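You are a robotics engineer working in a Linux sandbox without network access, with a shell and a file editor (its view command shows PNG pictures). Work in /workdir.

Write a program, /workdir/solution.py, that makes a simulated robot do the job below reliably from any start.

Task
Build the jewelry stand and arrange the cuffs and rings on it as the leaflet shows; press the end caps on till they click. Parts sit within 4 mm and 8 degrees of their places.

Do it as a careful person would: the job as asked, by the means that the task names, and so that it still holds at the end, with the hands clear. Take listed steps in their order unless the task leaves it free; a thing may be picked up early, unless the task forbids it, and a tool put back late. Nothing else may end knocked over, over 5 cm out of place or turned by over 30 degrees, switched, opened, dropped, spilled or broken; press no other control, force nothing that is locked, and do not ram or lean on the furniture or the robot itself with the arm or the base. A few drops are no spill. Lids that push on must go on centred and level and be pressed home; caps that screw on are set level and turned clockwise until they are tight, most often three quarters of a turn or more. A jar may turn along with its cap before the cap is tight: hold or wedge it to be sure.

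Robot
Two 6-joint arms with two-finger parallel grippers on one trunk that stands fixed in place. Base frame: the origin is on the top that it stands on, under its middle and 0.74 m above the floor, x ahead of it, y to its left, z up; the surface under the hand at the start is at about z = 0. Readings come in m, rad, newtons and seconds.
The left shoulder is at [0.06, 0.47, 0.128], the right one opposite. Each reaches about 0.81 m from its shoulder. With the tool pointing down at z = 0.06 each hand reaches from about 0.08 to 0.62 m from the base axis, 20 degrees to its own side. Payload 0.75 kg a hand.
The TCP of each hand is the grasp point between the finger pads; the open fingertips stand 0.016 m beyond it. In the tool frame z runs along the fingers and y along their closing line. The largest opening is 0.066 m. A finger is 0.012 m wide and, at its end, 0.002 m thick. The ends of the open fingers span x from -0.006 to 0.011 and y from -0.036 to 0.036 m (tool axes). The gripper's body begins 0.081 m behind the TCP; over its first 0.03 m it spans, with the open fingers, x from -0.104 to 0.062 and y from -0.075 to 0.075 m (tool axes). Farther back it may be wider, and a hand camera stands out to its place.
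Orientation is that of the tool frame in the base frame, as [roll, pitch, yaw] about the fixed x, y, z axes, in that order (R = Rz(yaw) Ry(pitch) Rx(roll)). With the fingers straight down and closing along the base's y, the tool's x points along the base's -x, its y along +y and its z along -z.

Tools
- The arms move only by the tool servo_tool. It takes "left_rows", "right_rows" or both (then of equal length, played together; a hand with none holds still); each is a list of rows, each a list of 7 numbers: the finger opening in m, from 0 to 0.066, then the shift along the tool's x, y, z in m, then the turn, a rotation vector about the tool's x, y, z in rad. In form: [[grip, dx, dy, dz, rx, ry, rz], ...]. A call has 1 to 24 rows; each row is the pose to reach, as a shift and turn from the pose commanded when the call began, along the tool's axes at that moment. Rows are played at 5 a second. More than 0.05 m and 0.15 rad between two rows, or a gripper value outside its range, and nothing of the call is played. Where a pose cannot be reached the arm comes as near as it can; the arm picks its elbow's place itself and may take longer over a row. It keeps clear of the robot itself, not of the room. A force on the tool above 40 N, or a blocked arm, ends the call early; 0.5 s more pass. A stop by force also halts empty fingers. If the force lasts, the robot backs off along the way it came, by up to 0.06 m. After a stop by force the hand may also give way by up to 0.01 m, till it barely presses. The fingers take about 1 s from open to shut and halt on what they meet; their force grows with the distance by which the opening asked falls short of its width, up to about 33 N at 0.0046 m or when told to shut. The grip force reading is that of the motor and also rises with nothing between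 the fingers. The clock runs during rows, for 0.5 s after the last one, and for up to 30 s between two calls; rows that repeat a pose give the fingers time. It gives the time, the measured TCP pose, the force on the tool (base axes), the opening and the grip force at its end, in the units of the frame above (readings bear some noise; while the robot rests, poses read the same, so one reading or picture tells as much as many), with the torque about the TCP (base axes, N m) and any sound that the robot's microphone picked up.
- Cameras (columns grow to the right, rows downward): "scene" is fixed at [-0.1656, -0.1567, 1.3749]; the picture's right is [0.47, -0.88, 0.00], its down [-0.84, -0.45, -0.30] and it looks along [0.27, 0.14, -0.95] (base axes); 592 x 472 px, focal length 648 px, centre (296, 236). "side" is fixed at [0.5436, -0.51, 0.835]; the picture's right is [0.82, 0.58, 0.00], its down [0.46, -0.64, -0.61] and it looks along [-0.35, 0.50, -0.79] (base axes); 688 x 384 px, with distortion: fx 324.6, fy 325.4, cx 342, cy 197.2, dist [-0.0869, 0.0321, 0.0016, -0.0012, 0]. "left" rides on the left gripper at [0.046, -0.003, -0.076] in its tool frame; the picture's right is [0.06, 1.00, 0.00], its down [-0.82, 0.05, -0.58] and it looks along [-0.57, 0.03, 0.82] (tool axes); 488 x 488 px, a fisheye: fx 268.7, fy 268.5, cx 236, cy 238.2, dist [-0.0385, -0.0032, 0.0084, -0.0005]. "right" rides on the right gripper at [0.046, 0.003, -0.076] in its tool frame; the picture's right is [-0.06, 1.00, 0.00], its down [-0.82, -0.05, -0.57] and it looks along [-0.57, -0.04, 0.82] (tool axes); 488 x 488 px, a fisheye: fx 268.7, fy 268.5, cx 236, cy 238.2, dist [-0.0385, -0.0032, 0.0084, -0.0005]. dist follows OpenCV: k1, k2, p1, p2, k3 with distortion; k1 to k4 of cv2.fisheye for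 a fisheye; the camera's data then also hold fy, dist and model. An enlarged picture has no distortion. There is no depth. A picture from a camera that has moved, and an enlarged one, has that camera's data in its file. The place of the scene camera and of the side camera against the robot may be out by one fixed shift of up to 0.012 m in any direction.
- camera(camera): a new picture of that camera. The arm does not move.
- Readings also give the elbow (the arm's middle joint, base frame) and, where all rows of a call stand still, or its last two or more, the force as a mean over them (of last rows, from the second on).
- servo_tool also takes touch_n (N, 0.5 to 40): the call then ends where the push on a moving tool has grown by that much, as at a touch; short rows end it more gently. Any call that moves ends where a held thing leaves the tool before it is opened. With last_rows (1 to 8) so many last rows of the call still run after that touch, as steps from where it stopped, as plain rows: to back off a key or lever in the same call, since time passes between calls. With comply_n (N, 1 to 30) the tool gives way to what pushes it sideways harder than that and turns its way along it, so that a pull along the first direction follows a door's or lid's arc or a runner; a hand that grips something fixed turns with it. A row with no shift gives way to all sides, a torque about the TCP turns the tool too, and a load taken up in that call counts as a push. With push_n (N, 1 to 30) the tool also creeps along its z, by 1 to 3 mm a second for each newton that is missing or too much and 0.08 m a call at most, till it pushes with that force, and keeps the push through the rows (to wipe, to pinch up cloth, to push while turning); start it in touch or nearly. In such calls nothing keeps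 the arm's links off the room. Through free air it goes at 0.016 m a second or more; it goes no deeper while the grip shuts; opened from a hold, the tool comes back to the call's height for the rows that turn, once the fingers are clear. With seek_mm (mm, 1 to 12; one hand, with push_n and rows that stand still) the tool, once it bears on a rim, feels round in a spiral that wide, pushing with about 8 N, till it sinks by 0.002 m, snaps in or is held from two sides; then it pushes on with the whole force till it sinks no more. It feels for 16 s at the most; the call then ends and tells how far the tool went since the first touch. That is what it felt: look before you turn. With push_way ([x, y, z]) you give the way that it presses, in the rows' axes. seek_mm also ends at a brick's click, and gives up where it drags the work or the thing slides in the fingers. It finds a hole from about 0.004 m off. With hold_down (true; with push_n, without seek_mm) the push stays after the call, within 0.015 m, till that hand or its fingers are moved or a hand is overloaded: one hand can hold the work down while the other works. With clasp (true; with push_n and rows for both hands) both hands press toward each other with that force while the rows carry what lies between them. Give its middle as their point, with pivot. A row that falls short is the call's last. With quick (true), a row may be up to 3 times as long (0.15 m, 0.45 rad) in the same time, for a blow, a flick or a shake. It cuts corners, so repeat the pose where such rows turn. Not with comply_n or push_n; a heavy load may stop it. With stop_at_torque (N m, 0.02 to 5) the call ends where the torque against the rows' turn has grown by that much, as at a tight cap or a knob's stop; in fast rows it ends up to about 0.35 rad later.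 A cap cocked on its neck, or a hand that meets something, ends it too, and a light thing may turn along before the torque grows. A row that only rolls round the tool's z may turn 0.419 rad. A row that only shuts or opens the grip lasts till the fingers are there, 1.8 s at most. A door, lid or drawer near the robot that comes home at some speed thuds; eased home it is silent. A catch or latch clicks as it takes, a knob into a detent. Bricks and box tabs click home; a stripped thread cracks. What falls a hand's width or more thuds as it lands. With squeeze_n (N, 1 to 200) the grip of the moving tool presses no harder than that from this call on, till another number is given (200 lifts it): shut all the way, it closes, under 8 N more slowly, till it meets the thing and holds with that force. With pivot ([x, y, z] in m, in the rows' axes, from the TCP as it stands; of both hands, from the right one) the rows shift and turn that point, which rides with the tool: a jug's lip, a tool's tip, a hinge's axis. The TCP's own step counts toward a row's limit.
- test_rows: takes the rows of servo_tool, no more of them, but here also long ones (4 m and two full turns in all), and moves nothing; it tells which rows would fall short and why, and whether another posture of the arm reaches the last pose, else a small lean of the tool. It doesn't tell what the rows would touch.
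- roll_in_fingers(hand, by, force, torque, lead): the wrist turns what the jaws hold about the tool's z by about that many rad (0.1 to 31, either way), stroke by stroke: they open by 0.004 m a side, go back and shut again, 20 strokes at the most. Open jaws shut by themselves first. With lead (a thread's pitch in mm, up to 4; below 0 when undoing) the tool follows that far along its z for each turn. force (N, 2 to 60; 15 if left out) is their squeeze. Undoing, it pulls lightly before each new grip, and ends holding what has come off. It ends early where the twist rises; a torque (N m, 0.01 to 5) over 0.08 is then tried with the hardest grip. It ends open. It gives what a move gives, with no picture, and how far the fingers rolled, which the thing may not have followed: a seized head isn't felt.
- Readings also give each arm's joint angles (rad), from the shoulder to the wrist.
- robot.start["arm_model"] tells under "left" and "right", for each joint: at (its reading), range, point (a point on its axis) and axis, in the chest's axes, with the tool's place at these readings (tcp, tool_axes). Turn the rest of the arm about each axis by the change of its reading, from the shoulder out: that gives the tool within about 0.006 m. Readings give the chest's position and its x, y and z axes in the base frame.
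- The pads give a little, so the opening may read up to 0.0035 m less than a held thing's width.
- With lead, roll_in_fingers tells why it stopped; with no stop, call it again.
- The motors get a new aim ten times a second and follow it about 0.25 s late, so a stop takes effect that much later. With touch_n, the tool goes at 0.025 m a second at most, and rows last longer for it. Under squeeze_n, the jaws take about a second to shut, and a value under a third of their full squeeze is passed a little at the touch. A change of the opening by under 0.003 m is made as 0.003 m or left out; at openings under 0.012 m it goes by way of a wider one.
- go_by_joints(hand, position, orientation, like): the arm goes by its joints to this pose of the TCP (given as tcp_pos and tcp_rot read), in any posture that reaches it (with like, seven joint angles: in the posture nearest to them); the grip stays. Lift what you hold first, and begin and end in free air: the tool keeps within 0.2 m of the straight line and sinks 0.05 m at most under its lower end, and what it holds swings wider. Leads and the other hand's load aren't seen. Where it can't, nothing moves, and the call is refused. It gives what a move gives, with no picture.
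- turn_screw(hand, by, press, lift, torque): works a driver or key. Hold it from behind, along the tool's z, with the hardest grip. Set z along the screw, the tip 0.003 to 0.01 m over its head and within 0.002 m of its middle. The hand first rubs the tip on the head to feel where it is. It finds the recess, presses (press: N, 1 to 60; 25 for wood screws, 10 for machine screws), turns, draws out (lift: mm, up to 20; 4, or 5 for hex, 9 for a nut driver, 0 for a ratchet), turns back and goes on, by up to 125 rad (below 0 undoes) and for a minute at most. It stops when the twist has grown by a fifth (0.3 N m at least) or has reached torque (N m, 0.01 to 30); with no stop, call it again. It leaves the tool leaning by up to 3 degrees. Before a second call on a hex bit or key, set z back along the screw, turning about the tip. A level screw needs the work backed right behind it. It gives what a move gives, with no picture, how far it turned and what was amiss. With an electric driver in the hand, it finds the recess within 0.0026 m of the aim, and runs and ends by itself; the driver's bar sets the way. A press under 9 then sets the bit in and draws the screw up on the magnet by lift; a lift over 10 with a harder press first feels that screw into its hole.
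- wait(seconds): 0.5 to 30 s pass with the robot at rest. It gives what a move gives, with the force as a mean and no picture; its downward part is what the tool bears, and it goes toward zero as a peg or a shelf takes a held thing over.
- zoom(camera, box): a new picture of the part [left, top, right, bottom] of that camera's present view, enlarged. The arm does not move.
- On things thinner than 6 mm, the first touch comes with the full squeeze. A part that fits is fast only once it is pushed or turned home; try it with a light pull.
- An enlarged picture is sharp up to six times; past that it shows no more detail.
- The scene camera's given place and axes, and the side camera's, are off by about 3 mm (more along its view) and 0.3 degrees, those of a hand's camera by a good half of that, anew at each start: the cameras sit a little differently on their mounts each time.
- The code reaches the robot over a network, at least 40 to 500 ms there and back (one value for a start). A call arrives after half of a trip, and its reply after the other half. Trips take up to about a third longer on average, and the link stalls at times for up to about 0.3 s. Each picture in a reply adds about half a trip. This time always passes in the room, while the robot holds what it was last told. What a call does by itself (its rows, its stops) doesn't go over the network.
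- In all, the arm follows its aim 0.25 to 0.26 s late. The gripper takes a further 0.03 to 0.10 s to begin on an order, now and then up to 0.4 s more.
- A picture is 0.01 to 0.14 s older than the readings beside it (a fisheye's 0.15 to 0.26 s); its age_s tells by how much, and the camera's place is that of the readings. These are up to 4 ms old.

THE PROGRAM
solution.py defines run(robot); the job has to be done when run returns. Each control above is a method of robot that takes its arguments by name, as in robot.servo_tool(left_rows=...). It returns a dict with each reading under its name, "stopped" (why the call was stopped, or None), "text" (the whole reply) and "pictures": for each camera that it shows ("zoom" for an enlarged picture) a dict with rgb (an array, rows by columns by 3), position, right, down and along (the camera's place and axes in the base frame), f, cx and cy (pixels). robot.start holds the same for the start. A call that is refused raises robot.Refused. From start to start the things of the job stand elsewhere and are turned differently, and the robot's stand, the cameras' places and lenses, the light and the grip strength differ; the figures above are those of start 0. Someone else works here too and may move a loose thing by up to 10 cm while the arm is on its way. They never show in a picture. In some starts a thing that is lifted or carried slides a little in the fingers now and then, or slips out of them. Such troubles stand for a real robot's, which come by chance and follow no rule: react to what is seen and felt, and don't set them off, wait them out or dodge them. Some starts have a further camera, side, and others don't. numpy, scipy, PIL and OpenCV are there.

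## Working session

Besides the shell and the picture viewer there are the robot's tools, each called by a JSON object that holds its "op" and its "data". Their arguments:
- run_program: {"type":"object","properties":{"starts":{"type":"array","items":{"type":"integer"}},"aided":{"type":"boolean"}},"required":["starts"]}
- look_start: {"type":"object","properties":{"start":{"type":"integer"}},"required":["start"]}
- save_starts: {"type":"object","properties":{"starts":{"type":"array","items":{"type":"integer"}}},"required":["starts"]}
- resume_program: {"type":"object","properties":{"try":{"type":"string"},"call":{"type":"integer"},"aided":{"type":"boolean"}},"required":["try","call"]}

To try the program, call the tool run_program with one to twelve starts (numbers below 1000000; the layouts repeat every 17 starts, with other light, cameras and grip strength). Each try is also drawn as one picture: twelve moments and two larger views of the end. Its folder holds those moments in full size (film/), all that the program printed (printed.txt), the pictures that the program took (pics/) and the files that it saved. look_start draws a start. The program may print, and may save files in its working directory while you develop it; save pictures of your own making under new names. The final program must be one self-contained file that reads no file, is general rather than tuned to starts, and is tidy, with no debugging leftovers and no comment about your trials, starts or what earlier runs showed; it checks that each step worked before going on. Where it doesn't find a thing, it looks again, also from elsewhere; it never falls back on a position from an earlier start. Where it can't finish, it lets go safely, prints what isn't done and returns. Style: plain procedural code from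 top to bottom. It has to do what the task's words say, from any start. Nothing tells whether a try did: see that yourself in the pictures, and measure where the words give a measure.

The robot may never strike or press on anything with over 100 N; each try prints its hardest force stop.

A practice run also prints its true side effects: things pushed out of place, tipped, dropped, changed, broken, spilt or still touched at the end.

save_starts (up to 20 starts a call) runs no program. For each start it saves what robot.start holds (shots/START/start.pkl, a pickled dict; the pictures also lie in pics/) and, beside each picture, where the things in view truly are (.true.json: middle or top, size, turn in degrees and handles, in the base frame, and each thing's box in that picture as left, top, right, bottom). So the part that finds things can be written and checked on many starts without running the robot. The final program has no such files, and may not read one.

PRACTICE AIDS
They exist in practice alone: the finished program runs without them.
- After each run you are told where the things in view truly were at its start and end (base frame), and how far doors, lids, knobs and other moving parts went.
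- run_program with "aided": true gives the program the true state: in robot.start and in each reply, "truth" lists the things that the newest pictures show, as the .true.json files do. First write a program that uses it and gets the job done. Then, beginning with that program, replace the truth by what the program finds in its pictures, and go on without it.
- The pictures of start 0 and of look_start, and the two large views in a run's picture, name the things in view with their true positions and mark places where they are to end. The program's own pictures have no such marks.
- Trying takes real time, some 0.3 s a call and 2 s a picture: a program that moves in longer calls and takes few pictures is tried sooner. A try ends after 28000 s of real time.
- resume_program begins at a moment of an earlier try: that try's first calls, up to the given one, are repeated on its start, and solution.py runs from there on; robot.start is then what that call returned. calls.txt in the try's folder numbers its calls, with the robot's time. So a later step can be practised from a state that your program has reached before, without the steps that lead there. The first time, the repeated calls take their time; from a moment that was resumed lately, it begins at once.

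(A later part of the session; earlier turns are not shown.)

View /workdir/runs/040_start2056/film.png

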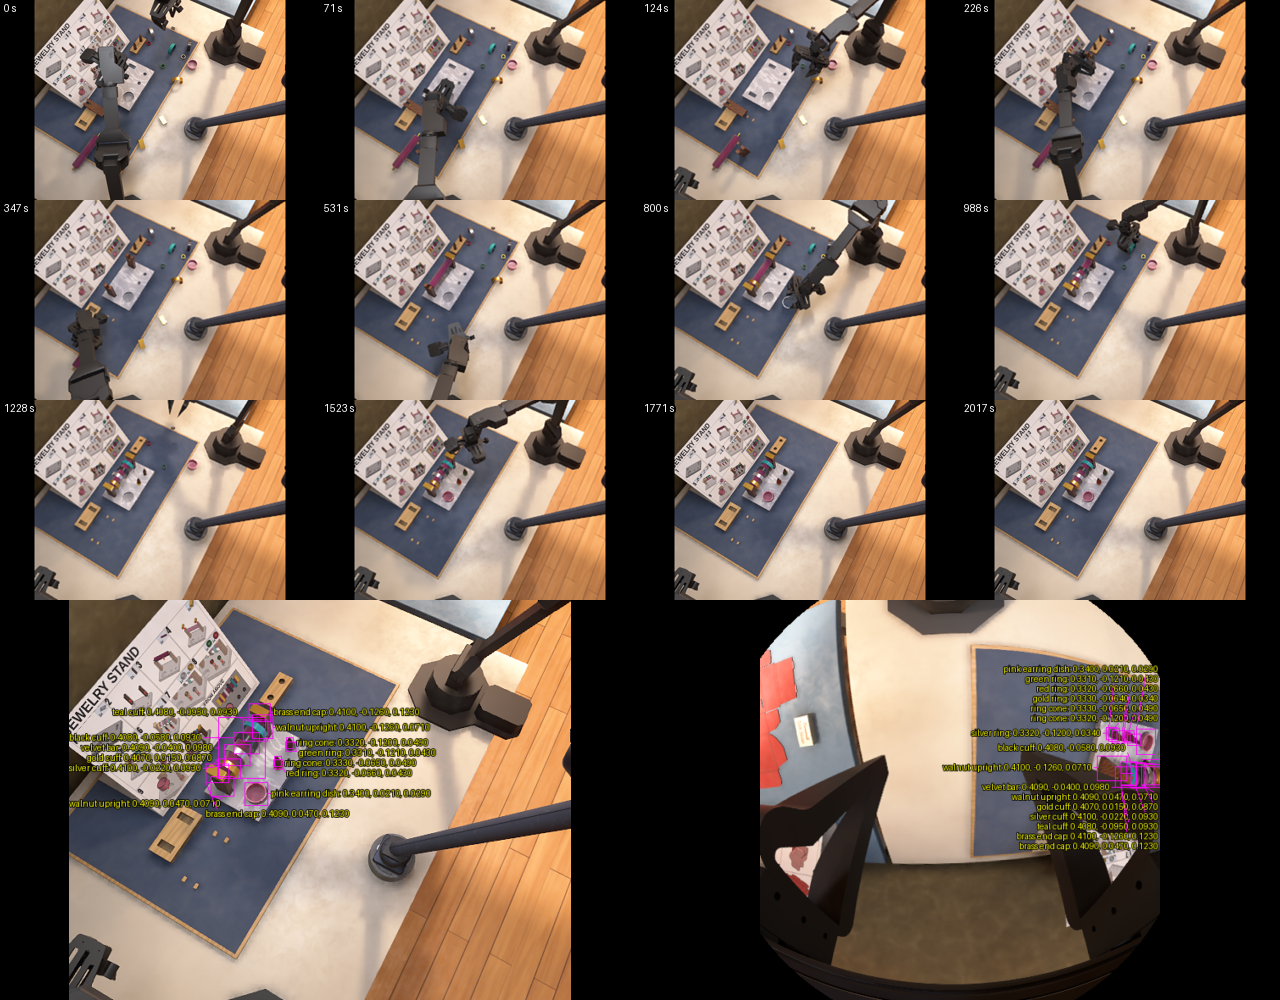

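```bash
cd /workdir; ls runs/040_start2056/pics | grep png | tr '\n' ' '; echo; cat src/g_job.py
```

```text
000_left.png 000_right.png 000_scene.png 000_side.png 003_scene.png 004_scene.png 005_zoom.png 006_zoom.png 007_zoom.png 008_zoom.png 009_zoom.png 010_zoom.png 011_zoom.png 012_zoom.png 013_zoom.png 017_left.png 020_left.png 024_left.png 029_left.png 034_left.png 040_left.png 046_left.png 052_right.png 055_right.png 059_right.png 063_right.png 068_right.png 074_right.png 079_right.png 084_left.png 088_left.png 093_left.png 099_left.png 1003_left.png 1004_zoom.png 1007_left.png 1008_zoom.png 1011_left.png 1012_zoom.png 1015_left.png 1021_right.png 1022_zoom.png 1025_right.png 1026_zoom.png 1029_right.png 1030_zoom.png 1034_right.png 103_left.png 1040_left.png 1048_scene.png 1049_zoom.png 1050_zoom.png 1051_zoom.png 1052_zoom.png 1053_zoom.png 1054_zoom.png 1055_zoom.png 1056_zoom.png 1057_zoom.png 1061_right.png 1065_right.png 1074_right.png 1084_right.png 1088_right.png 1092_right.png 1097_right.png 1115_right.png 1125_right.png 1131_right.png 1137_left.png 1138_zoom.png 113_left.png 1141_left.png 1142_zoom.png 1145_left.png 1146_zoom.png 1149_left.png 1155_right.png 1156_zoom.png 1159_right.png 1160_zoom.png 1163_right.png 1164_zoom.png 1168_right.png 1174_left.png 1182_scene.png 1183_zoom.png 1184_zoom.png 1185_zoom.png 1186_zoom.png 1187_zoom.png 1188_zoom.png 1189_zoom.png 1190_zoom.png 1191_zoom.png 1194_left.png 1197_left.png 119_left.png 1203_left.png 1204_zoom.png 1207_left.png 1208_zoom.png 1211_left.png 1212_zoom.png 1215_left.png 1221_right.png 1222_zoom.png 1226_right.png 1227_zoom.png 1230_right.png 1231_zoom.png 1234_right.png 1240_left.png 1248_scene.png 1249_zoom.png 1250_zoom.png 1251_zoom.png 1252_zoom.png 1253_zoom.png 1254_zoom.png 1255_zoom.png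 1256_zoom.png 1257_zoom.png 1260_left.png 1263_left.png 1269_left.png 1270_zoom.png 1273_left.png 1274_zoom.png 1277_left.png 1278_zoom.png 1281_left.png 1287_right.png 1288_zoom.png 1291_right.png 1292_zoom.png 1295_right.png 1296_zoom.png 1299_right.png 131_left.png 135_left.png 139_left.png 149_left.png 153_left.png 163_left.png 166_left.png 171_left.png 180_left.png 184_left.png 203_left.png 207_left.png 211_left.png 225_left.png 229_left.png 249_left.png 261_left.png 268_right.png 272_right.png 281_right.png 285_right.png 313_right.png 316_right.png 321_right.png 343_right.png 350_left.png 353_left.png 364_left.png 368_left.png 399_left.png 403_left.png 412_left.png 431_left.png 437_right.png 441_right.png 451_right.png 458_right.png 483_right.png 491_right.png 496_right.png 499_right.png 517_scene.png 518_zoom.png 519_zoom.png 520_zoom.png 521_zoom.png 522_zoom.png 523_zoom.png 524_zoom.png 525_zoom.png 526_zoom.png 530_right.png 533_right.png 545_right.png 548_right.png 562_right.png 568_left.png 573_left.png 581_left.png 587_left.png 604_left.png 615_left.png 620_right.png 623_right.png 638_right.png 645_right.png 657_right.png 666_right.png 670_right.png 674_right.png 683_right.png 690_right.png 702_right.png 707_right.png 712_right.png 717_right.png 733_right.png 740_right.png 751_right.png 755_right.png 763_right.png 778_right.png 782_right.png 798_right.png 802_right.png 805_right.png 813_right.png 817_right.png 831_right.png 835_right.png 845_right.png 848_right.png 862_right.png 868_right.png 882_right.png 887_right.png 890_right.png 897_right.png 906_right.png 921_right.png 925_right.png 928_right.png 940_right.png 943_right.png 957_right.png 961_right.png 965_right.png 979_right.png 986_right.png 997_right.png 


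# ---------------------------------------------------------------------------------------- the job

# By how much of its measured shift a part follows each of those that it goes onto (in x and y).
HEED = dict(bar=np.array([0.5, 0.5]), cap=np.array([0.5, 0.3]), cuff=np.array([0.25, 0.2]), ring=np.zeros(2))
# The parts that have room to stray in their seats, and how far their middles may be from their places.
LEEWAY = dict(cap=3.3 * MM, cuff=3.3 * MM, cone=2.3 * MM)
# A cuff is let go this far above the bar: a push on the bar would roll it, and the other cuffs with it.
CUFF_DROP = 3.5 * MM
# The left hand's views of the finished stand: the point in sight (mm), the heading and the dip of the
# line of sight (degrees), and how far ahead of the hand and aside the point is. The right hand's mirror them.
INSPECTION = [((STAND_X, 18, 72), -80, 58, 0.12, 0.05), ((STAND_X, 18, 72), -45, 25, 0.07, 0.1),
              ((STAND_X, -18, 72), -35, 22, 0.07, 0.1), ((-40, 50, 40), -50, 60, 0.16, 0.05)]
TRIES = 16


def measure(view, part, slack, blockers):
    """The best fit of a part near its noted pose; a fit that strays from it has to be clearly better.

    That goes doubly for a ring: its mirroring wall may show no edges, and a tilted fit hides the wall.
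    """
    T = part["pose"]
    results = [refit(view, part, T, slack, blockers)]
    if np.ptp(ground_height(apply(T, part["shape"]["points"] * 1.2))) > 0 and not part["seat"]:
        results += fits_lying(view, part, T, blockers)
    doubts = [0] + [0.03] * (len(results) - 1)
    if results[0]["weakest"] < 0.56:
        askew = refit(view, part, T, LOOSE, blockers)
        aside = moved(T, step_to(T, askew["pose"]) * [0, 0, 0, 0, 0, 1])
        aside[:3, 3] = onto_level(view, project(view, askew["pose"][:3, 3]), T[2, 3])
        results += [refit(view, part, aside, slack, blockers), askew]
        doubts += [0.06, 0.34 if part["kind"] == "ring" else 0.17]
    scores = np.subtract([result["support"] for result in results], doubts)
    best = results[scores.argmax()]
    return dict(best, found=scores.max() > 0.33 and best["weakest"] > 0.17)


def evidence_for(part, result):
    return (result["support"] - 0.35) * result["length"] * odds(part, result["pose"])


def is_reversed(view, part, blockers, margin):
    """Whether a view shows the part with its ends the other way round."""
    results = [refit(view, part, T, LYING, blockers) for T in (part["pose"], part["pose"] @ pose(R=OVER))]
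    return evidence_for(part, results[1]) > margin * evidence_for(part, results[0]) > 0


def shows_ends(part, ray=Z):
    """Whether a view from above, or along some other ray, tells the part's one end from the other."""
    return "telling" in part and norm(unit(ray) @ part["pose"][:3, part["telling"]]) > 0.75


def sight(arm, part):
    """Measures a part that lies under the hand; forgets it if it isn't there."""
    view, blockers = look(arm, part), blockers_of(arm["cell"]["parts"], part)
    result = measure(view, part, LEVEL, blockers)
    if result["weakest"] < 0.56 and not part["seat"]:
        others = [other for _, T in sweep(view, part, part["pose"][:3, 3], 8 * MM)
                  for other in fits_lying(view, part, T, blockers) if other["support"] > 0.7]
        best = max([result, *others], key=lambda other: evidence_for(part, other))
        if best is not result and evidence_for(part, best) > 1.6 * evidence_for(part, result):
            part["pose"] = best["pose"]
            raise Surprise(f"the {part['name']} lies otherwise than it seemed")
    if not result["found"]:
        rule_out(part)
        raise Setback(f"the {part['name']} isn't where it was")
    part["pose"] = nearest_alike(part, result["pose"], part["pose"])
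    ray = (part["pose"] - view["T"])[:3, 3]
    if shows_ends(part) and shows_ends(part, ray) and is_reversed(view, part, blockers, 1.12):
        part.update(pose=part["pose"] @ pose(R=OVER), seat=None)
        raise Setback(f"the {part['name']} lies the other way round")
    return view


def tell_ends(cell, part):
    """Looks from the side at a part whose ends look the same from above."""
    centre, axis = part["pose"][:3, 3], part["pose"][:3, part["telling"][0]]
    options = [(abs(unit((true_tool(arm, q) @ arm["mount"])[:3, 3] - centre) @ axis) - 0.1 * strain(q), arm, q)
               for arm in cell["arms"] for q in vantages(arm, centre, 0.13)]
    if options:
        _, arm, q = max(options, key=lambda option: option[0])
        make_way(arm)
        arm["grip"] = WIDE_OPEN
        travel(arm, q)
        if is_reversed(sight(arm, part), part, blockers_of(cell["parts"], part), 1):
            part["pose"] = part["pose"] @ pose(R=OVER)


def follow(view, part, blockers):
    """Renews the pose of a part that stands level in its seat, if the view shows it well."""
    seated = nearest_alike(part, part["seat"]["pose"], part["pose"])
    guess = moved(seated, step_to(seated, part["pose"]) * [0.5, 0.5, 0, 0, part["kind"] == "cuff", 0.5])
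    result = refit(view, part, guess, LEVEL, blockers)
    if result["weakest"] > 0.4 and result["length"] > 2 * part["shape"]["radius"]:
        part["pose"] = result["pose"]


def check_colour(cell, view, part):
    """Where a close view shows that a cuff or ring was taken for another one, the two swap their records."""
    def misfit(seen, named):
        return 0 if seen["tint"] is None else norm(seen["tint"] - TINTS[named["colour"]]) ** 2

    part["tint"] = tint_of(view, part, blockers_of(cell["parts"], part))
    others = [part] + [other for other in cell["parts"] if other["kind"] == part["kind"] and not other["seat"]]
    other = min(others, key=lambda other: misfit(part, other) + misfit(other, part) - misfit(other, other))
    if other is not part and part["tint"] is not None:
        for key in ("pose", "tint", "ruled out"):
            part[key], other[key] = other[key], part[key]
        raise Setback(f"what was taken for the {part['name']} is the {other['name']}")


def take(move):
    """Comes down on a part and grips it."""
    arm, part = move["arm"], move["part"]
    grasp = inv(part["pose"]) @ move["take"]
    height = clearing_height(part, part["pose"], move["take"])
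    make_way(arm)
    arm["grip"] = min(move["width"] + MARGIN, WIDE_OPEN)
    travel(arm, joints_for(arm, raised(move["take"], height + HOVER)))
    for tolerance in (1.2 * MM, 0.8 * MM):
        view = sight(arm, part)
        T = part["pose"] @ grasp
        if gaps(arm, joints_for(arm, T), T, arm["opening"], obstacles_of(arm["cell"], part)).min() < -MM:
            raise Setback(f"as the {part['name']} lies, there is no room for the fingers")
        align(arm, raised(T, height), TIPS, tolerance, 2 * MM)
    if part["kind"] in ("cuff", "ring") and not part["seat"]:
        check_colour(arm["cell"], view, part)
    glide(arm, raised(T, 3 * MM))
    align(arm, T, TIPS, 0.9 * MM, 0.6 * MM)
    offset = step_to(np.eye(4), inv(true_tool(arm)) @ T)
    part["in hand"] = moved(np.eye(4), offset * [1, 0, 1, 0, 1, 0]) @ inv(grasp)
    set_grip(arm, 0)
    forget(part)
    if not -5 * MM < arm["opening"] - move["width"] < 3 * MM:
        raise Setback(f"the fingers missed the {part['name']}")
    arm["held"] = part


def sight_in_hand(arm, view, target):
    """Measures how the part sits in the fingers, and checks that it can go into its seat like that."""
    part, turn, results = arm["held"], np.kron(np.eye(2), view["tool"][:3, :3]), []
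    size = min(part["shape"]["radius"], 60 * MM)
    slide = min(0.25 * size / MM, 6)
    squared, slid = spread((0.7, 0.05, 0.7), (0.05, 1, 0.05)), spread((slide, 0.05, slide), (0.05, 12, 0.05))
    for slack, drop, doubt in ((squared, 0, 0), (slid, 0, 0.06), (slid, 0.27, 0.08), (slid, 0.5, 0.09),
                               (slid, 0.75, 0.1), (spread((3, 1, 3), 6), 0, 0.15)):
        result = fit(view, part["shape"], raised(view["tool"] @ part["in hand"], -drop * size),
                     turn @ carried(slack, part["in hand"][:3, 3] - TIPS) @ turn.T, blockers_of(arm["cell"]["parts"]))
        results.append(dict(result, score=(result["support"] + result["weakest"]) / 2 - doubt))
    best = max(results, key=lambda result: result["score"])
    if best["support"] > 0.35:
        part["in hand"] = inv(view["tool"]) @ best["pose"]
    elif target["seat"]:
        raise Setback(f"the {part['name']} isn't seen in the hand")
    if best is not results[0] and target["seat"] and not np.isfinite(move_as_held(arm, [target])["cost"]):
        raise Setback(f"the {part['name']} has slid too far in the fingers")


def aim(arm, target, near, view):
    """Measures what the held part goes onto; gives the tool's pose that puts the one on the other."""
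    part, parts, goal = arm["held"], arm["cell"]["parts"], target["pose"].copy()
    for seat in target["parents"]:
        parent = seat["part"]
        follow(view, parent, [*blockers_of(parts, parent), (part["shape"], view["tool"] @ part["in hand"])])
        shift = nearest_alike(parent, parent["pose"], seat["pose"]) @ inv(seat["pose"])
        point = np.r_[seat["pose"][:2, 3], goal[2, 3]]
        goal[:2, 3] += HEED[part["kind"]] * (apply(shift, point) - point)[:2]
    return nearest_alike(part, goal, near @ part["in hand"]) @ inv(part["in hand"])


def lower(arm, T, entry, floor=-3 * MM):
    """Lowers the tool in small steps till it is held up, or is at a height of floor; gives its height over T."""
    wanted = height = true_tool(arm)[2, 3] - T[2, 3]
    while wanted > floor:
        step = 2.5 * MM if wanted > entry - 5 * MM else np.clip(wanted - floor - 4 * MM, 2.5 * MM, 12 * MM)
        wanted, before = wanted - step, height
        glide(arm, raised(T, wanted), learn=wanted > entry + MM or floor > 0)
        height = true_tool(arm)[2, 3] - T[2, 3]
        if height > wanted + (5.5 if floor > 0 else 3.5) * MM and before - height < 0.5 * step:
            break
    return height


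def centre_on(arm, target, T, height):
    """Holds the part this far off what it rests on, and brings it right over its place; gives the new T."""
    glide(arm, raised(T, height), learn=False)
    T = aim(arm, target, T, look(arm))
    align(arm, raised(T, height), arm["held"]["in hand"][:3, 3], 0.7 * MM, 1.2 * MM)
    return T


def set_in(arm, target, T):
    """Lowers the held part into its place; where it lands on a rim, lifts it and tries a little aside.

    Cuffs and rings stop just short of their places, so that they don't push what they go onto.
    """
    part, entry = arm["held"], target["entry"]
    hangs = part["kind"] in ("cuff", "ring") and target["seat"]
    foot = np.r_[target["pose"][:2, 3], apply(target["pose"], part["shape"]["points"])[:, 2].min()]
    inward = unit((arm["shoulder"] - T)[:3, 3] * [1, 1, 0]) * 0.4 * MM * (entry < 20 * MM)
    for attempt in range(14):
        if attempt % 3 == 0:
            view = look(arm)
            sight_in_hand(arm, view, target)
            T = aim(arm, target, T, view)
            align(arm, raised(T, entry + 5 * MM), apply(inv(T), foot), 1.2 * MM, 1.5 * MM)
            T = aim(arm, target, T, look(arm))
        aside = pose(inward + rot(2, 2.4 * attempt) @ Y * 0.7 * MM * np.sqrt(max(attempt - 1, 0)))
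        align(arm, raised(aside @ T, entry + 3.5 * MM), apply(inv(T), foot), 0.6 * MM, 1.5 * MM)
        height = lower(arm, aside @ T, entry, 5.5 * MM if hangs else -3 * MM)
        slack = 10 * MM if hangs else max(0.45 * entry * (entry < 20 * MM), 4 * MM)
        if height < slack or arm["clicked"] or attempt and not entry:
            break
< truncated lines 216-258 >
    arm, target = move["arm"], move["target"]
    travel(arm, joints_for(arm, raised(move["put"], target["entry"] + 4 * MM + HOVER)))
    arm["clicked"] = False
    try:
        set_in(arm, target, move["put"])
    except Setback:
        if not arm["clicked"]:
            raise
    leave(arm, target)


def carry(move):
    """Takes a part, lifts it and puts it at its target."""
    arm, part = move["arm"], move["part"]
    height = clearing_height(part, part["pose"], move["take"]) + HOVER
    take(move)
    glide(arm, raised(true_tool(arm), height), learn=False)
    put(move)


def straighten(cell, part, seat):
    """Takes a cuff that hangs on the bar, and shifts and rolls it into its place without lifting it off."""
    roll = step_to(nearest_alike(part, seat["pose"], part["pose"]), part["pose"])[4]
    lean = np.clip(roll / 2, -19 * DEG, 19 * DEG)
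    moves = [best_move(arm, part, grasp_costs(arm, part, rolled(part["pose"], lean - roll), 0),
                       dict(pose=rolled(seat["pose"], -lean), entry=0)) for arm in cell["arms"]]
    move = min(moves, key=lambda move: move["cost"])
    if not np.isfinite(move["cost"]):
        raise Setback(f"no way to straighten the {part['name']}")
    against = np.clip((seat["pose"] - part["pose"])[0, 3], -MM, MM) * X
    target = dict(seat, pose=pose(against) @ rolled(seat["pose"], roll - 2 * lean))
    take(move)
    T = true_tool(move["arm"])
    for height in (9 * MM, CUFF_DROP):
        T = centre_on(move["arm"], target, T, height)
    leave(move["arm"], seat)


def stand_straight(cell, seat):
    """Pinches a leaning cone above its rings, with one finger on the side that it leans to."""
    cone = seat["part"]
    x, y = (cone["pose"] - seat["pose"])[:2, 3]
    top = dict(pose=raised(seat["pose"], 8 * MM) @ pose(R=rot(2, np.arctan2(-x, y))), entry=0)
    cone["pose"] = seat["pose"].copy()
    two_sided = dict(cone, same=HALF_TURN)
    moves = [best_move(arm, two_sided, grasp_costs(arm, two_sided, top["pose"], 0), top) for arm in cell["arms"]]
    move = min(moves, key=lambda move: move["cost"])
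    if not np.isfinite(move["cost"]):
        raise Setback("no way to straighten the cone")
    arm, T, opening = move["arm"], move["take"], move["width"] + 2 * MARGIN
    make_way(arm)
    arm["grip"] = opening
    travel(arm, joints_for(arm, raised(T, 2.5 * HOVER)))
    for height in (HOVER, 0):
        look(arm, cone)
        align(arm, raised(T, height), TIPS, 0.7 * MM, 1.5 * MM)
    set_grip(arm, 0)
    set_grip(arm, opening)
    glide(arm, raised(T, 2.5 * HOVER), learn=False)


def push_till_click(arm):
    """Pushes straight down with the fingertips, harder and harder, and then eases off."""
    start, correction = arm["q"], np.zeros(6)
    axes, points, tool = chain(start + arm["errors"][6:12])
    give = dot(axes, np.cross(apply(tool, TIP_CORNER) - points, -Z)) / STIFFNESS
    arm["clicked"] = False
    for push in np.arange(4, 44, 2.5):
        play(arm, [at_rest(arm, start) + give * push + correction] * 2)
        correction = correction + 0.7 * (start - arm["q"]) * [1, 0.3, 0.3, 1, 1, 1]
        if arm["clicked"] or arm["force"] > 32:
            break
    play(arm, np.linspace(arm["command"], at_rest(arm, arm["q"]) + 3 * give, 5)[1:])


def press_home(cell, seat):
    """Presses a cap home with the shut fingertips on its middle, and leaves its upright standing straight."""
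    cap, top, tilts, options = seat["part"], Z * 7 * MM, np.arange(10, 50, 5) * DEG, []
    for arm in cell["arms"]:
        R = rot(2, np.arctan2(*(cap["pose"] - arm["shoulder"])[1::-1, 3])) @ rot(1, -tilts) @ DOWN
        T = pose(apply(cap["pose"], top) - R @ TIP_CORNER, R)
        costs = strain(joints_for(arm, raised(T, HOVER))) + (tilts / (30 * DEG)) ** 2
        options.append((costs.min(), arm, T[costs.argmin()]))
    _, arm, T = min(options, key=lambda option: option[0])
    make_way(arm)
    arm["grip"] = 0.0
    travel(arm, joints_for(arm, raised(T, HOVER)))
    for height, tolerance in ((8 * MM, 1.2 * MM), (4 * MM, 0.7 * MM)):
        follow(look(arm, cap), cap, blockers_of(cell["parts"], cap))
        T[:3, 3] += apply(cap["pose"], top) - apply(T, TIP_CORNER)
        align(arm, raised(T, height), TIP_CORNER, tolerance, 1.5 * MM)
    lower(arm, T, 0)
    if not seat["clicked"]:
        try:
            push_till_click(arm)
        finally:
            seat["clicked"] = arm["clicked"]
    T[:2, 3] += seat["pose"][:2, 3] - apply(cap["pose"], top)[:2]
    T[2, 3] = true_tool(arm)[2, 3] - 2.5 * MM
    goal = T.copy()
    for _ in range(5):
        glide(arm, goal, learn=False)
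        miss = (apply(T, TIP_CORNER) - apply(true_tool(arm), TIP_CORNER))[:2]
        if norm(miss) < 0.8 * MM:
            break
        goal[:2, 3] += 0.6 * miss
    cap["pose"][:2, 3] = seat["pose"][:2, 3] - miss
    glide(arm, raised(T, 5 * MM), learn=False)
    arm["grip"] = 40 * MM
    glide(arm, raised(T, HOVER), learn=False)
    result = measure(look(arm, cap), cap, SEATED, blockers_of(cell["parts"], cap))
    if result["found"]:
        cap["pose"] = result["pose"]
    if not seat["clicked"] and not (result["found"] and sits_in(cap, seat, 6 * MM)):
        cap["seat"] = None


def is_filled(seat):
    return seat["part"] is not None and seat["part"]["seat"] is seat


def is_done(seat):
    """Parts that have room to stray are measured; the others are held by their seats."""
    if not is_filled(seat):
        return False
    kind = seat["part"]["kind"]
    return kind not in LEEWAY or sits_in(seat["part"], seat, LEEWAY[kind]) and (kind != "cap" or seat["clicked"])


def loose_parts(cell, name):
    return [part for part in cell["parts"] if part["name"] == name and part["pose"] is not None and not part["seat"]]


def find(cell, name):
    """The loose parts of a name; looks for them, from more and more places, if none is known."""
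    if not cell["surveyed"] or not loose_parts(cell, name):
        survey(cell)
    if not loose_parts(cell, name):
        hunt(cell, lambda: loose_parts(cell, name))
    if not loose_parts(cell, name):
        for part in cell["parts"]:
            part["ruled out"] = part["ruled out"][1:]
        raise Setback(f"no {name} is in sight")
    return loose_parts(cell, name)


def work_on(cell, seat):
    """Makes one move toward getting a step of the leaflet done."""
    if is_filled(seat) and seat["part"]["kind"] == "cap":
        return press_home(cell, seat)
    if is_filled(seat) and seat["part"]["kind"] == "cone":
        return stand_straight(cell, seat)
    parts = [seat["part"]] if is_filled(seat) else find(cell, seat["name"])
    for part in parts:
        if not part["seat"] and sits_in(part, seat, 3 * MM):
            part["seat"], seat["part"] = seat, part
            return
        if part["kind"] == "cuff" and sits_in(part, seat, 18 * MM, 60 * DEG):
            return straighten(cell, part, seat)
        if "telling" in part and not shows_ends(part):
            tell_ends(cell, part)
    move = plan(cell, parts, seat)
    if not move:
        for part in loose_parts(cell, seat["name"]):
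            rule_out(part)
        raise Setback(f"no way to take the {seat['name']}")
    carry(move)


def inspection_views(cell):
    """Views of the stand from both sides, and close-ups of the cuffs."""
    views, close_ups = [], []
    for arm in cell["arms"]:
        make_way(arm)
        mirror = [1, np.sign(SHOULDERS[arm["hand"]][1, 3]), 1]
        for point, heading, dip, ahead, aside in INSPECTION:
            ray = rot(2, heading * DEG) @ rot(1, dip * DEG) @ X
            view = look_along(arm, np.multiply(point, mirror) * MM, ray * mirror, ahead, aside)
            if view and view["located"]:
                views.append(view)
                if point[0] == STAND_X:
                    close_ups.append(close_up(arm, view, np.multiply(point, mirror) * MM))
        park(arm)
    return views, close_ups


def measure_roll(cell, part, close_ups):
    """Finds how far a cuff has rolled round the bar."""
    blockers, trials = blockers_of(cell["parts"], part), []
    level = pose(part["pose"][:3, 3], nearest_alike(part, part["seat"]["pose"], part["pose"])[:3, :3])
    for coarse in np.array([-36, 0, 36]) * DEG:
        fits = [(view, refit(view, part, rolled(level, coarse), HANGING, blockers)["pose"]) for view in close_ups]
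        for fine in np.arange(-18, 19, 2) * DEG:
            evidence = sum(edge_evidence(view, part["shape"], rolled(T, fine), blockers) for view, T in fits)
            trials.append((evidence - 0.2 * abs(coarse + fine) / DEG, coarse + fine))
    part["pose"] = rolled(part["pose"], max(trials)[1] - step_to(level, part["pose"])[4])


def inspect(cell):
    """Looks at the stand and renews the poses of its parts; forgets those that are gone."""
    parts, (views, close_ups) = cell["parts"], inspection_views(cell)
    for seat in [seat for seat in cell["seats"][::-1] if is_filled(seat)]:
        part = seat["part"]
        results = [measure(view, part, SEATED, blockers_of(parts, part)) for view in views]
        found = [result for result in results if result["found"]]
        fixed = seat["clicked"] or any(is_filled(other) and other["part"]["pose"][2, 3] > part["pose"][2, 3]
                                       and (any(parent is seat for parent in other["parents"])
                                            or norm((other["pose"] - seat["pose"])[:2, 3]) < MM)
                                       for other in cell["seats"])
        if found:
            part["pose"] = max(found, key=lambda result: result["gain"])["pose"]
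            if not fixed and not sits_in(part, seat, 6 * MM, dict(cuff=60, cone=15).get(part["kind"], 7) * DEG):
                part["seat"] = None
        elif not fixed and any(result["length"] > 2 * part["shape"]["radius"] for result in results):
            forget(part)
        if part["kind"] == "cuff" and part["seat"]:
            measure_roll(cell, part, close_ups)


def recover(arm):
    """Gets a hand clear of the work, and sets down what it holds on a free spot."""
    note(arm, arm["robot"].wait(seconds=1.5))
    if arm["held"] and arm["opening"] < 5 * MM:
        for part in arm["cell"]["parts"]:
            part["fallen"] |= part["name"] == arm["held"]["name"]
        arm["held"] = None
    if not arm["held"]:
        set_grip(arm, max(arm["grip"], arm["opening"] + MARGIN, 20 * MM))
    path = np.array([lifted(arm["q"], height) for height in true_tool(arm)[2, 3] + np.arange(1, 8) * 8 * MM])
    path = path[gaps(arm, path, true_tool(arm, path), arm["opening"], WALLS).min(1) > 0]
    if len(path) and true_tool(arm)[2, 3] < 0.18:
        drive(arm, path, learn=False)
    if arm["held"]:
        move = move_as_held(arm, resting_places(arm["cell"], arm["held"]))
        if not np.isfinite(move["cost"]):
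            raise Setback(f"no place to put the {arm['held']['name']} down")
        put(move)


def let_down(arm):
    """The last resort for a held part: lowers it, over a free spot if it can, till it is held up, and lets go."""
    part = arm["held"]
    for spot in free_spots(arm["cell"], part):
        q = joints_for(arm, pose(spot + 0.12 * Z, rot(2, np.arctan2(*(spot - arm["shoulder"][:3, 3])[1::-1])) @ DOWN))
        if np.isfinite(strain(q)) and succeeds(arm["cell"], travel, arm, q):
            break
    tool = true_tool(arm)
    lower(arm, raised(tool, -apply(tool @ part["in hand"], part["shape"]["points"])[:, 2].min()), 0)
    let_go(arm)
    forget(part)


def succeeds(cell, action, *arguments):
    """Tells whether an action went through; a picture or pose that can't be worked with is a setback too."""
    try:
        action(*arguments)
    except (Setback, cell["robot"].Refused, ValueError, cv2.error) as setback:
        print("Setback:", setback)
        cell["surveyed"] &= isinstance(setback, Surprise)
        return False
    return True


def attempt(cell, action, *arguments):
    """Does a piece of work and tells whether it went through; if not, gets the hands empty and clear."""
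    if succeeds(cell, action, *arguments):
        return True
    for arm in cell["arms"]:
        arm["troubles"].append(true_tool(arm))
        if not any(succeeds(cell, recover, arm) for _ in range(3)) and arm["held"]:
            succeeds(cell, let_down, arm)
    return False


def set_up(robot):
    """The record of the cell: arms, parts and seats."""
    cell = dict(robot=robot, arms=[], parts=[], seats=[], surveyed=False)
    for hand in SHOULDERS:
        arm = {"robot": robot, "cell": cell, "hand": hand, "grip": WIDE_OPEN, "held": None, "troubles": [],
               "sag": np.zeros(6), "band": np.ones(6), "adrift": True,
               "errors": np.zeros(24), "doubt": ERRORS, "last look": np.zeros(6)}
        note(arm, robot.start)
        arm["command"] = arm["q"]
        cell["arms"].append(arm)
    place_robot(cell, np.eye(4))
    for name, T, entry, parents in STEPS:
        cell["seats"].append(dict(name=name, pose=T, entry=entry * MM, seat=True, part=None, clicked=False, tries=0,
                                  parents=[cell["seats"][k] for k in parents]))
    grasps = {name: grasps_of(kind) for name, kind in KINDS.items()}
    for name in PARTS:
        colour, kind = name.split()
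        pockets = KINDS[kind].get("pockets", []) + [seat["pose"] for seat in cell["seats"] if seat["name"] == name]
        cell["parts"].append({**KINDS[kind], "name": name, "kind": kind, "colour": colour, "grasps": grasps[kind],
                              "pockets": pockets, "pose": None, "seat": None, "tint": None, "ruled out": [],
                              "fallen": False})
    return cell


def get_bearings(cell):
    """Finds the plate and the parts, and learns where the hands truly are."""
    for arm in cell["arms"]:
        go_by_joints(arm, at_rest(arm, PARKED))
    locate_plate(cell)
    survey(cell)
    for arm in cell["arms"]:
        calibrate(arm)
    hunt(cell, lambda: all(part["pose"] is not None for part in cell["parts"]))


def build(cell):
    """Goes through the leaflet's steps in their order, then inspects the stand and mends what is amiss."""
    for _ in range(4):
        for seat in cell["seats"]:
            for arm in cell["arms"]:
                arm["troubles"] = []
            while not is_done(seat) and seat["tries"] < TRIES:
                seat["tries"] += 1
                attempt(cell, work_on, cell, seat)
            if not is_filled(seat):
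                return
        if attempt(cell, inspect, cell) and all(is_done(seat) for seat in cell["seats"]):
            return


def run(robot):
    cell = set_up(robot)
    if any(attempt(cell, get_bearings, cell) for _ in range(3)):
        build(cell)
    for arm in cell["arms"]:
        attempt(cell, park, arm)
    undone = [seat["name"] for seat in cell["seats"] if not is_done(seat)]
    if undone:
        print("Not done:", ", ".join(undone))
    else:
        print("Done: both caps clicked, and all parts are in their places.")
```

```bash
cd /workdir; sed -n 214,260p src/g_job.py; python3 - <<'E'
from PIL import Image, ImageDraw
d='runs/040_start2056/pics/'
names=['1004_zoom','1008_zoom','1012_zoom','1022_zoom','1026_zoom','1030_zoom','1138_zoom','1142_zoom','1146_zoom','1270_zoom','1274_zoom','1278_zoom']
W=420
im=Image.new('RGB',(W*4,W*3))
for i,n in enumerate(names):
    a=Image.open(d+n+'.png').convert('RGB').resize((W,W)); ImageDraw.Draw(a).text((4,4),n,fill=(255,255,0)); im.paste(a,(i%4*W,i//4*W))
im.save('/tmp/m1.png')
E
```

```text
            break
        glide(arm, raised(T, entry + 6 * MM + HOVER * (attempt % 3 == 2)), learn=False)
    else:
        raise Setback(f"the {part['name']} doesn't go in")
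    if part["kind"] in ("bar", "cuff") and target["seat"]:
        centre_on(arm, target, T, CUFF_DROP if hangs else height + 2 * MM)


def let_go(arm):
    """Opens the fingers a little and lifts them clear of the part."""
    part, tool = arm["held"], true_tool(arm)
    part.update({"pose": tool @ part["in hand"], "ruled out": []})
    arm["held"] = None
    set_grip(arm, arm["opening"] + MARGIN + MM)
    glide(arm, raised(tool, clearing_height(part, part["pose"], tool) + HOVER / 2), learn=False)


def sits_in(part, seat, across, turn=7 * DEG):
    """Whether a part is at the height of a seat, and is no farther aside and no more turned than this."""
    miss = step_to(nearest_alike(part, part["pose"], seat["pose"]), seat["pose"])
    return (norm(miss[:2]) < across and abs(miss[2]) < 4.5 * MM
            and norm(miss[3:]) < max(turn, 3 * MM / part["shape"]["radius"]))


def leave(arm, target):
    """Lets go of the held part at its target and checks how it sits."""
    part = arm["held"]
    if target["seat"]:
        part["seat"], target["part"] = target, part
        target["clicked"] = arm["clicked"] and part["kind"] == "cap"
    let_go(arm)
    if target["seat"] and target["clicked"]:
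        return
    part["pose"][2, 3] = target["pose"][2, 3]
    view = sight(arm, part)
    if not sits_in(part, target, 6 * MM):
        part["seat"] = None
    for other in arm["cell"]["parts"]:
        if other["seat"] and other is not part:
            follow(view, other, blockers_of(arm["cell"]["parts"], other))


def put(move):
    """Carries the held part to its target, sets it in and leaves it there."""
    arm, target = move["arm"], move["target"]
    travel(arm, joints_for(arm, raised(move["put"], target["entry"] + 4 * MM + HOVER)))
    arm["clicked"] = False
```

View /tmp/m1.png

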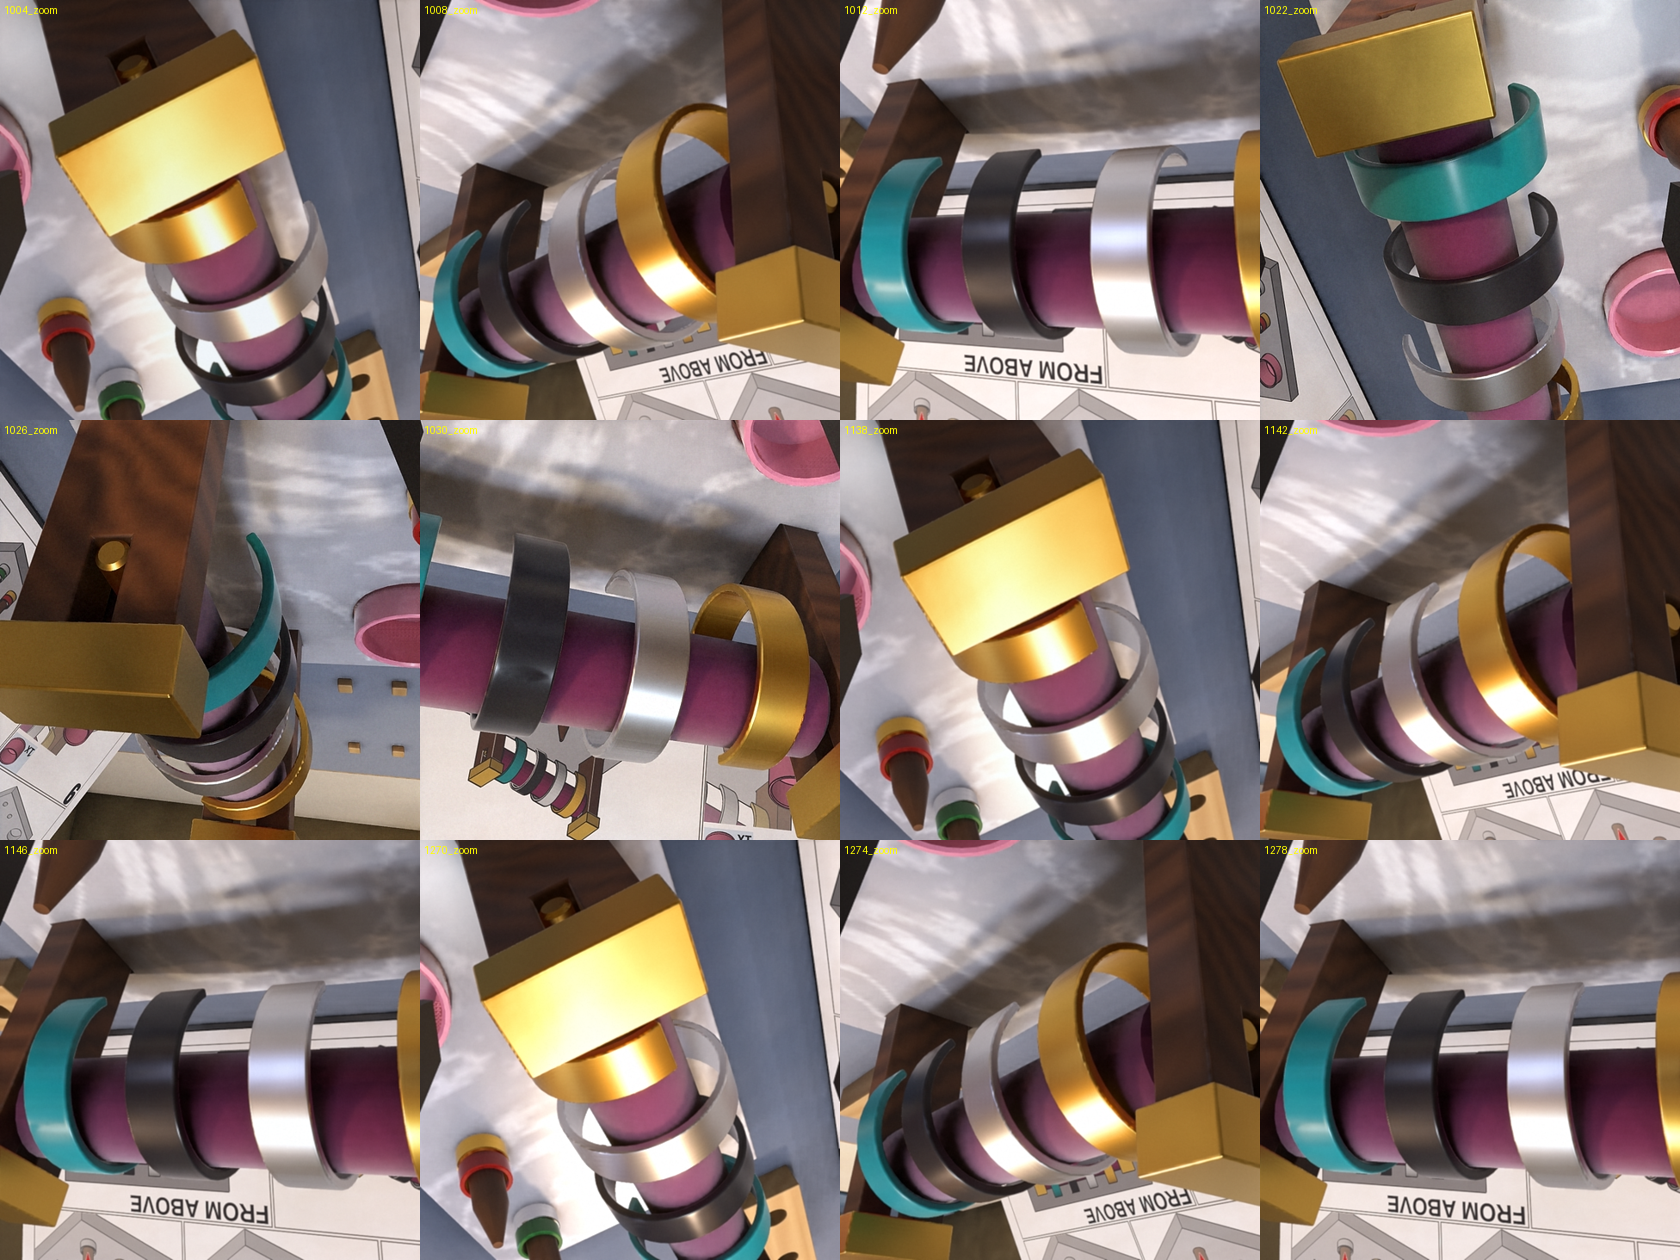

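```bash
cd /workdir; python3 - <<'E'
from PIL import Image, ImageDraw
d='runs/040_start2056/pics/'
names='437_right 441_right 451_right 458_right 483_right 491_right 496_right 499_right 530_right 533_right 545_right 548_right 562_right 568_left 573_left 581_left 587_left 604_left 615_left 620_right'.split()
W=380
im=Image.new('RGB',(W*5,W*4))
for i,n in enumerate(names):
    a=Image.open(d+n+'.png').convert('RGB').resize((W,W)); ImageDraw.Draw(a).text((4,4),n,fill=(255,255,0)); im.paste(a,(i%5*W,i//5*W))
im.save('/tmp/m2.png')
names='623_right 638_right 645_right 657_right 666_right 670_right 674_right 683_right 690_right 702_right 707_right 712_right 717_right 733_right 740_right 1065_right 1074_right 1097_right 1115_right 1125_right'.split()
im=Image.new('RGB',(W*5,W*4))
for i,n in enumerate(names):
    a=Image.open(d+n+'.png').convert('RGB').resize((W,W)); ImageDraw.Draw(a).text((4,4),n,fill=(255,255,0)); im.paste(a,(i%5*W,i//5*W))
im.save('/tmp/m3.png')
E
```

```text
(no output)
```

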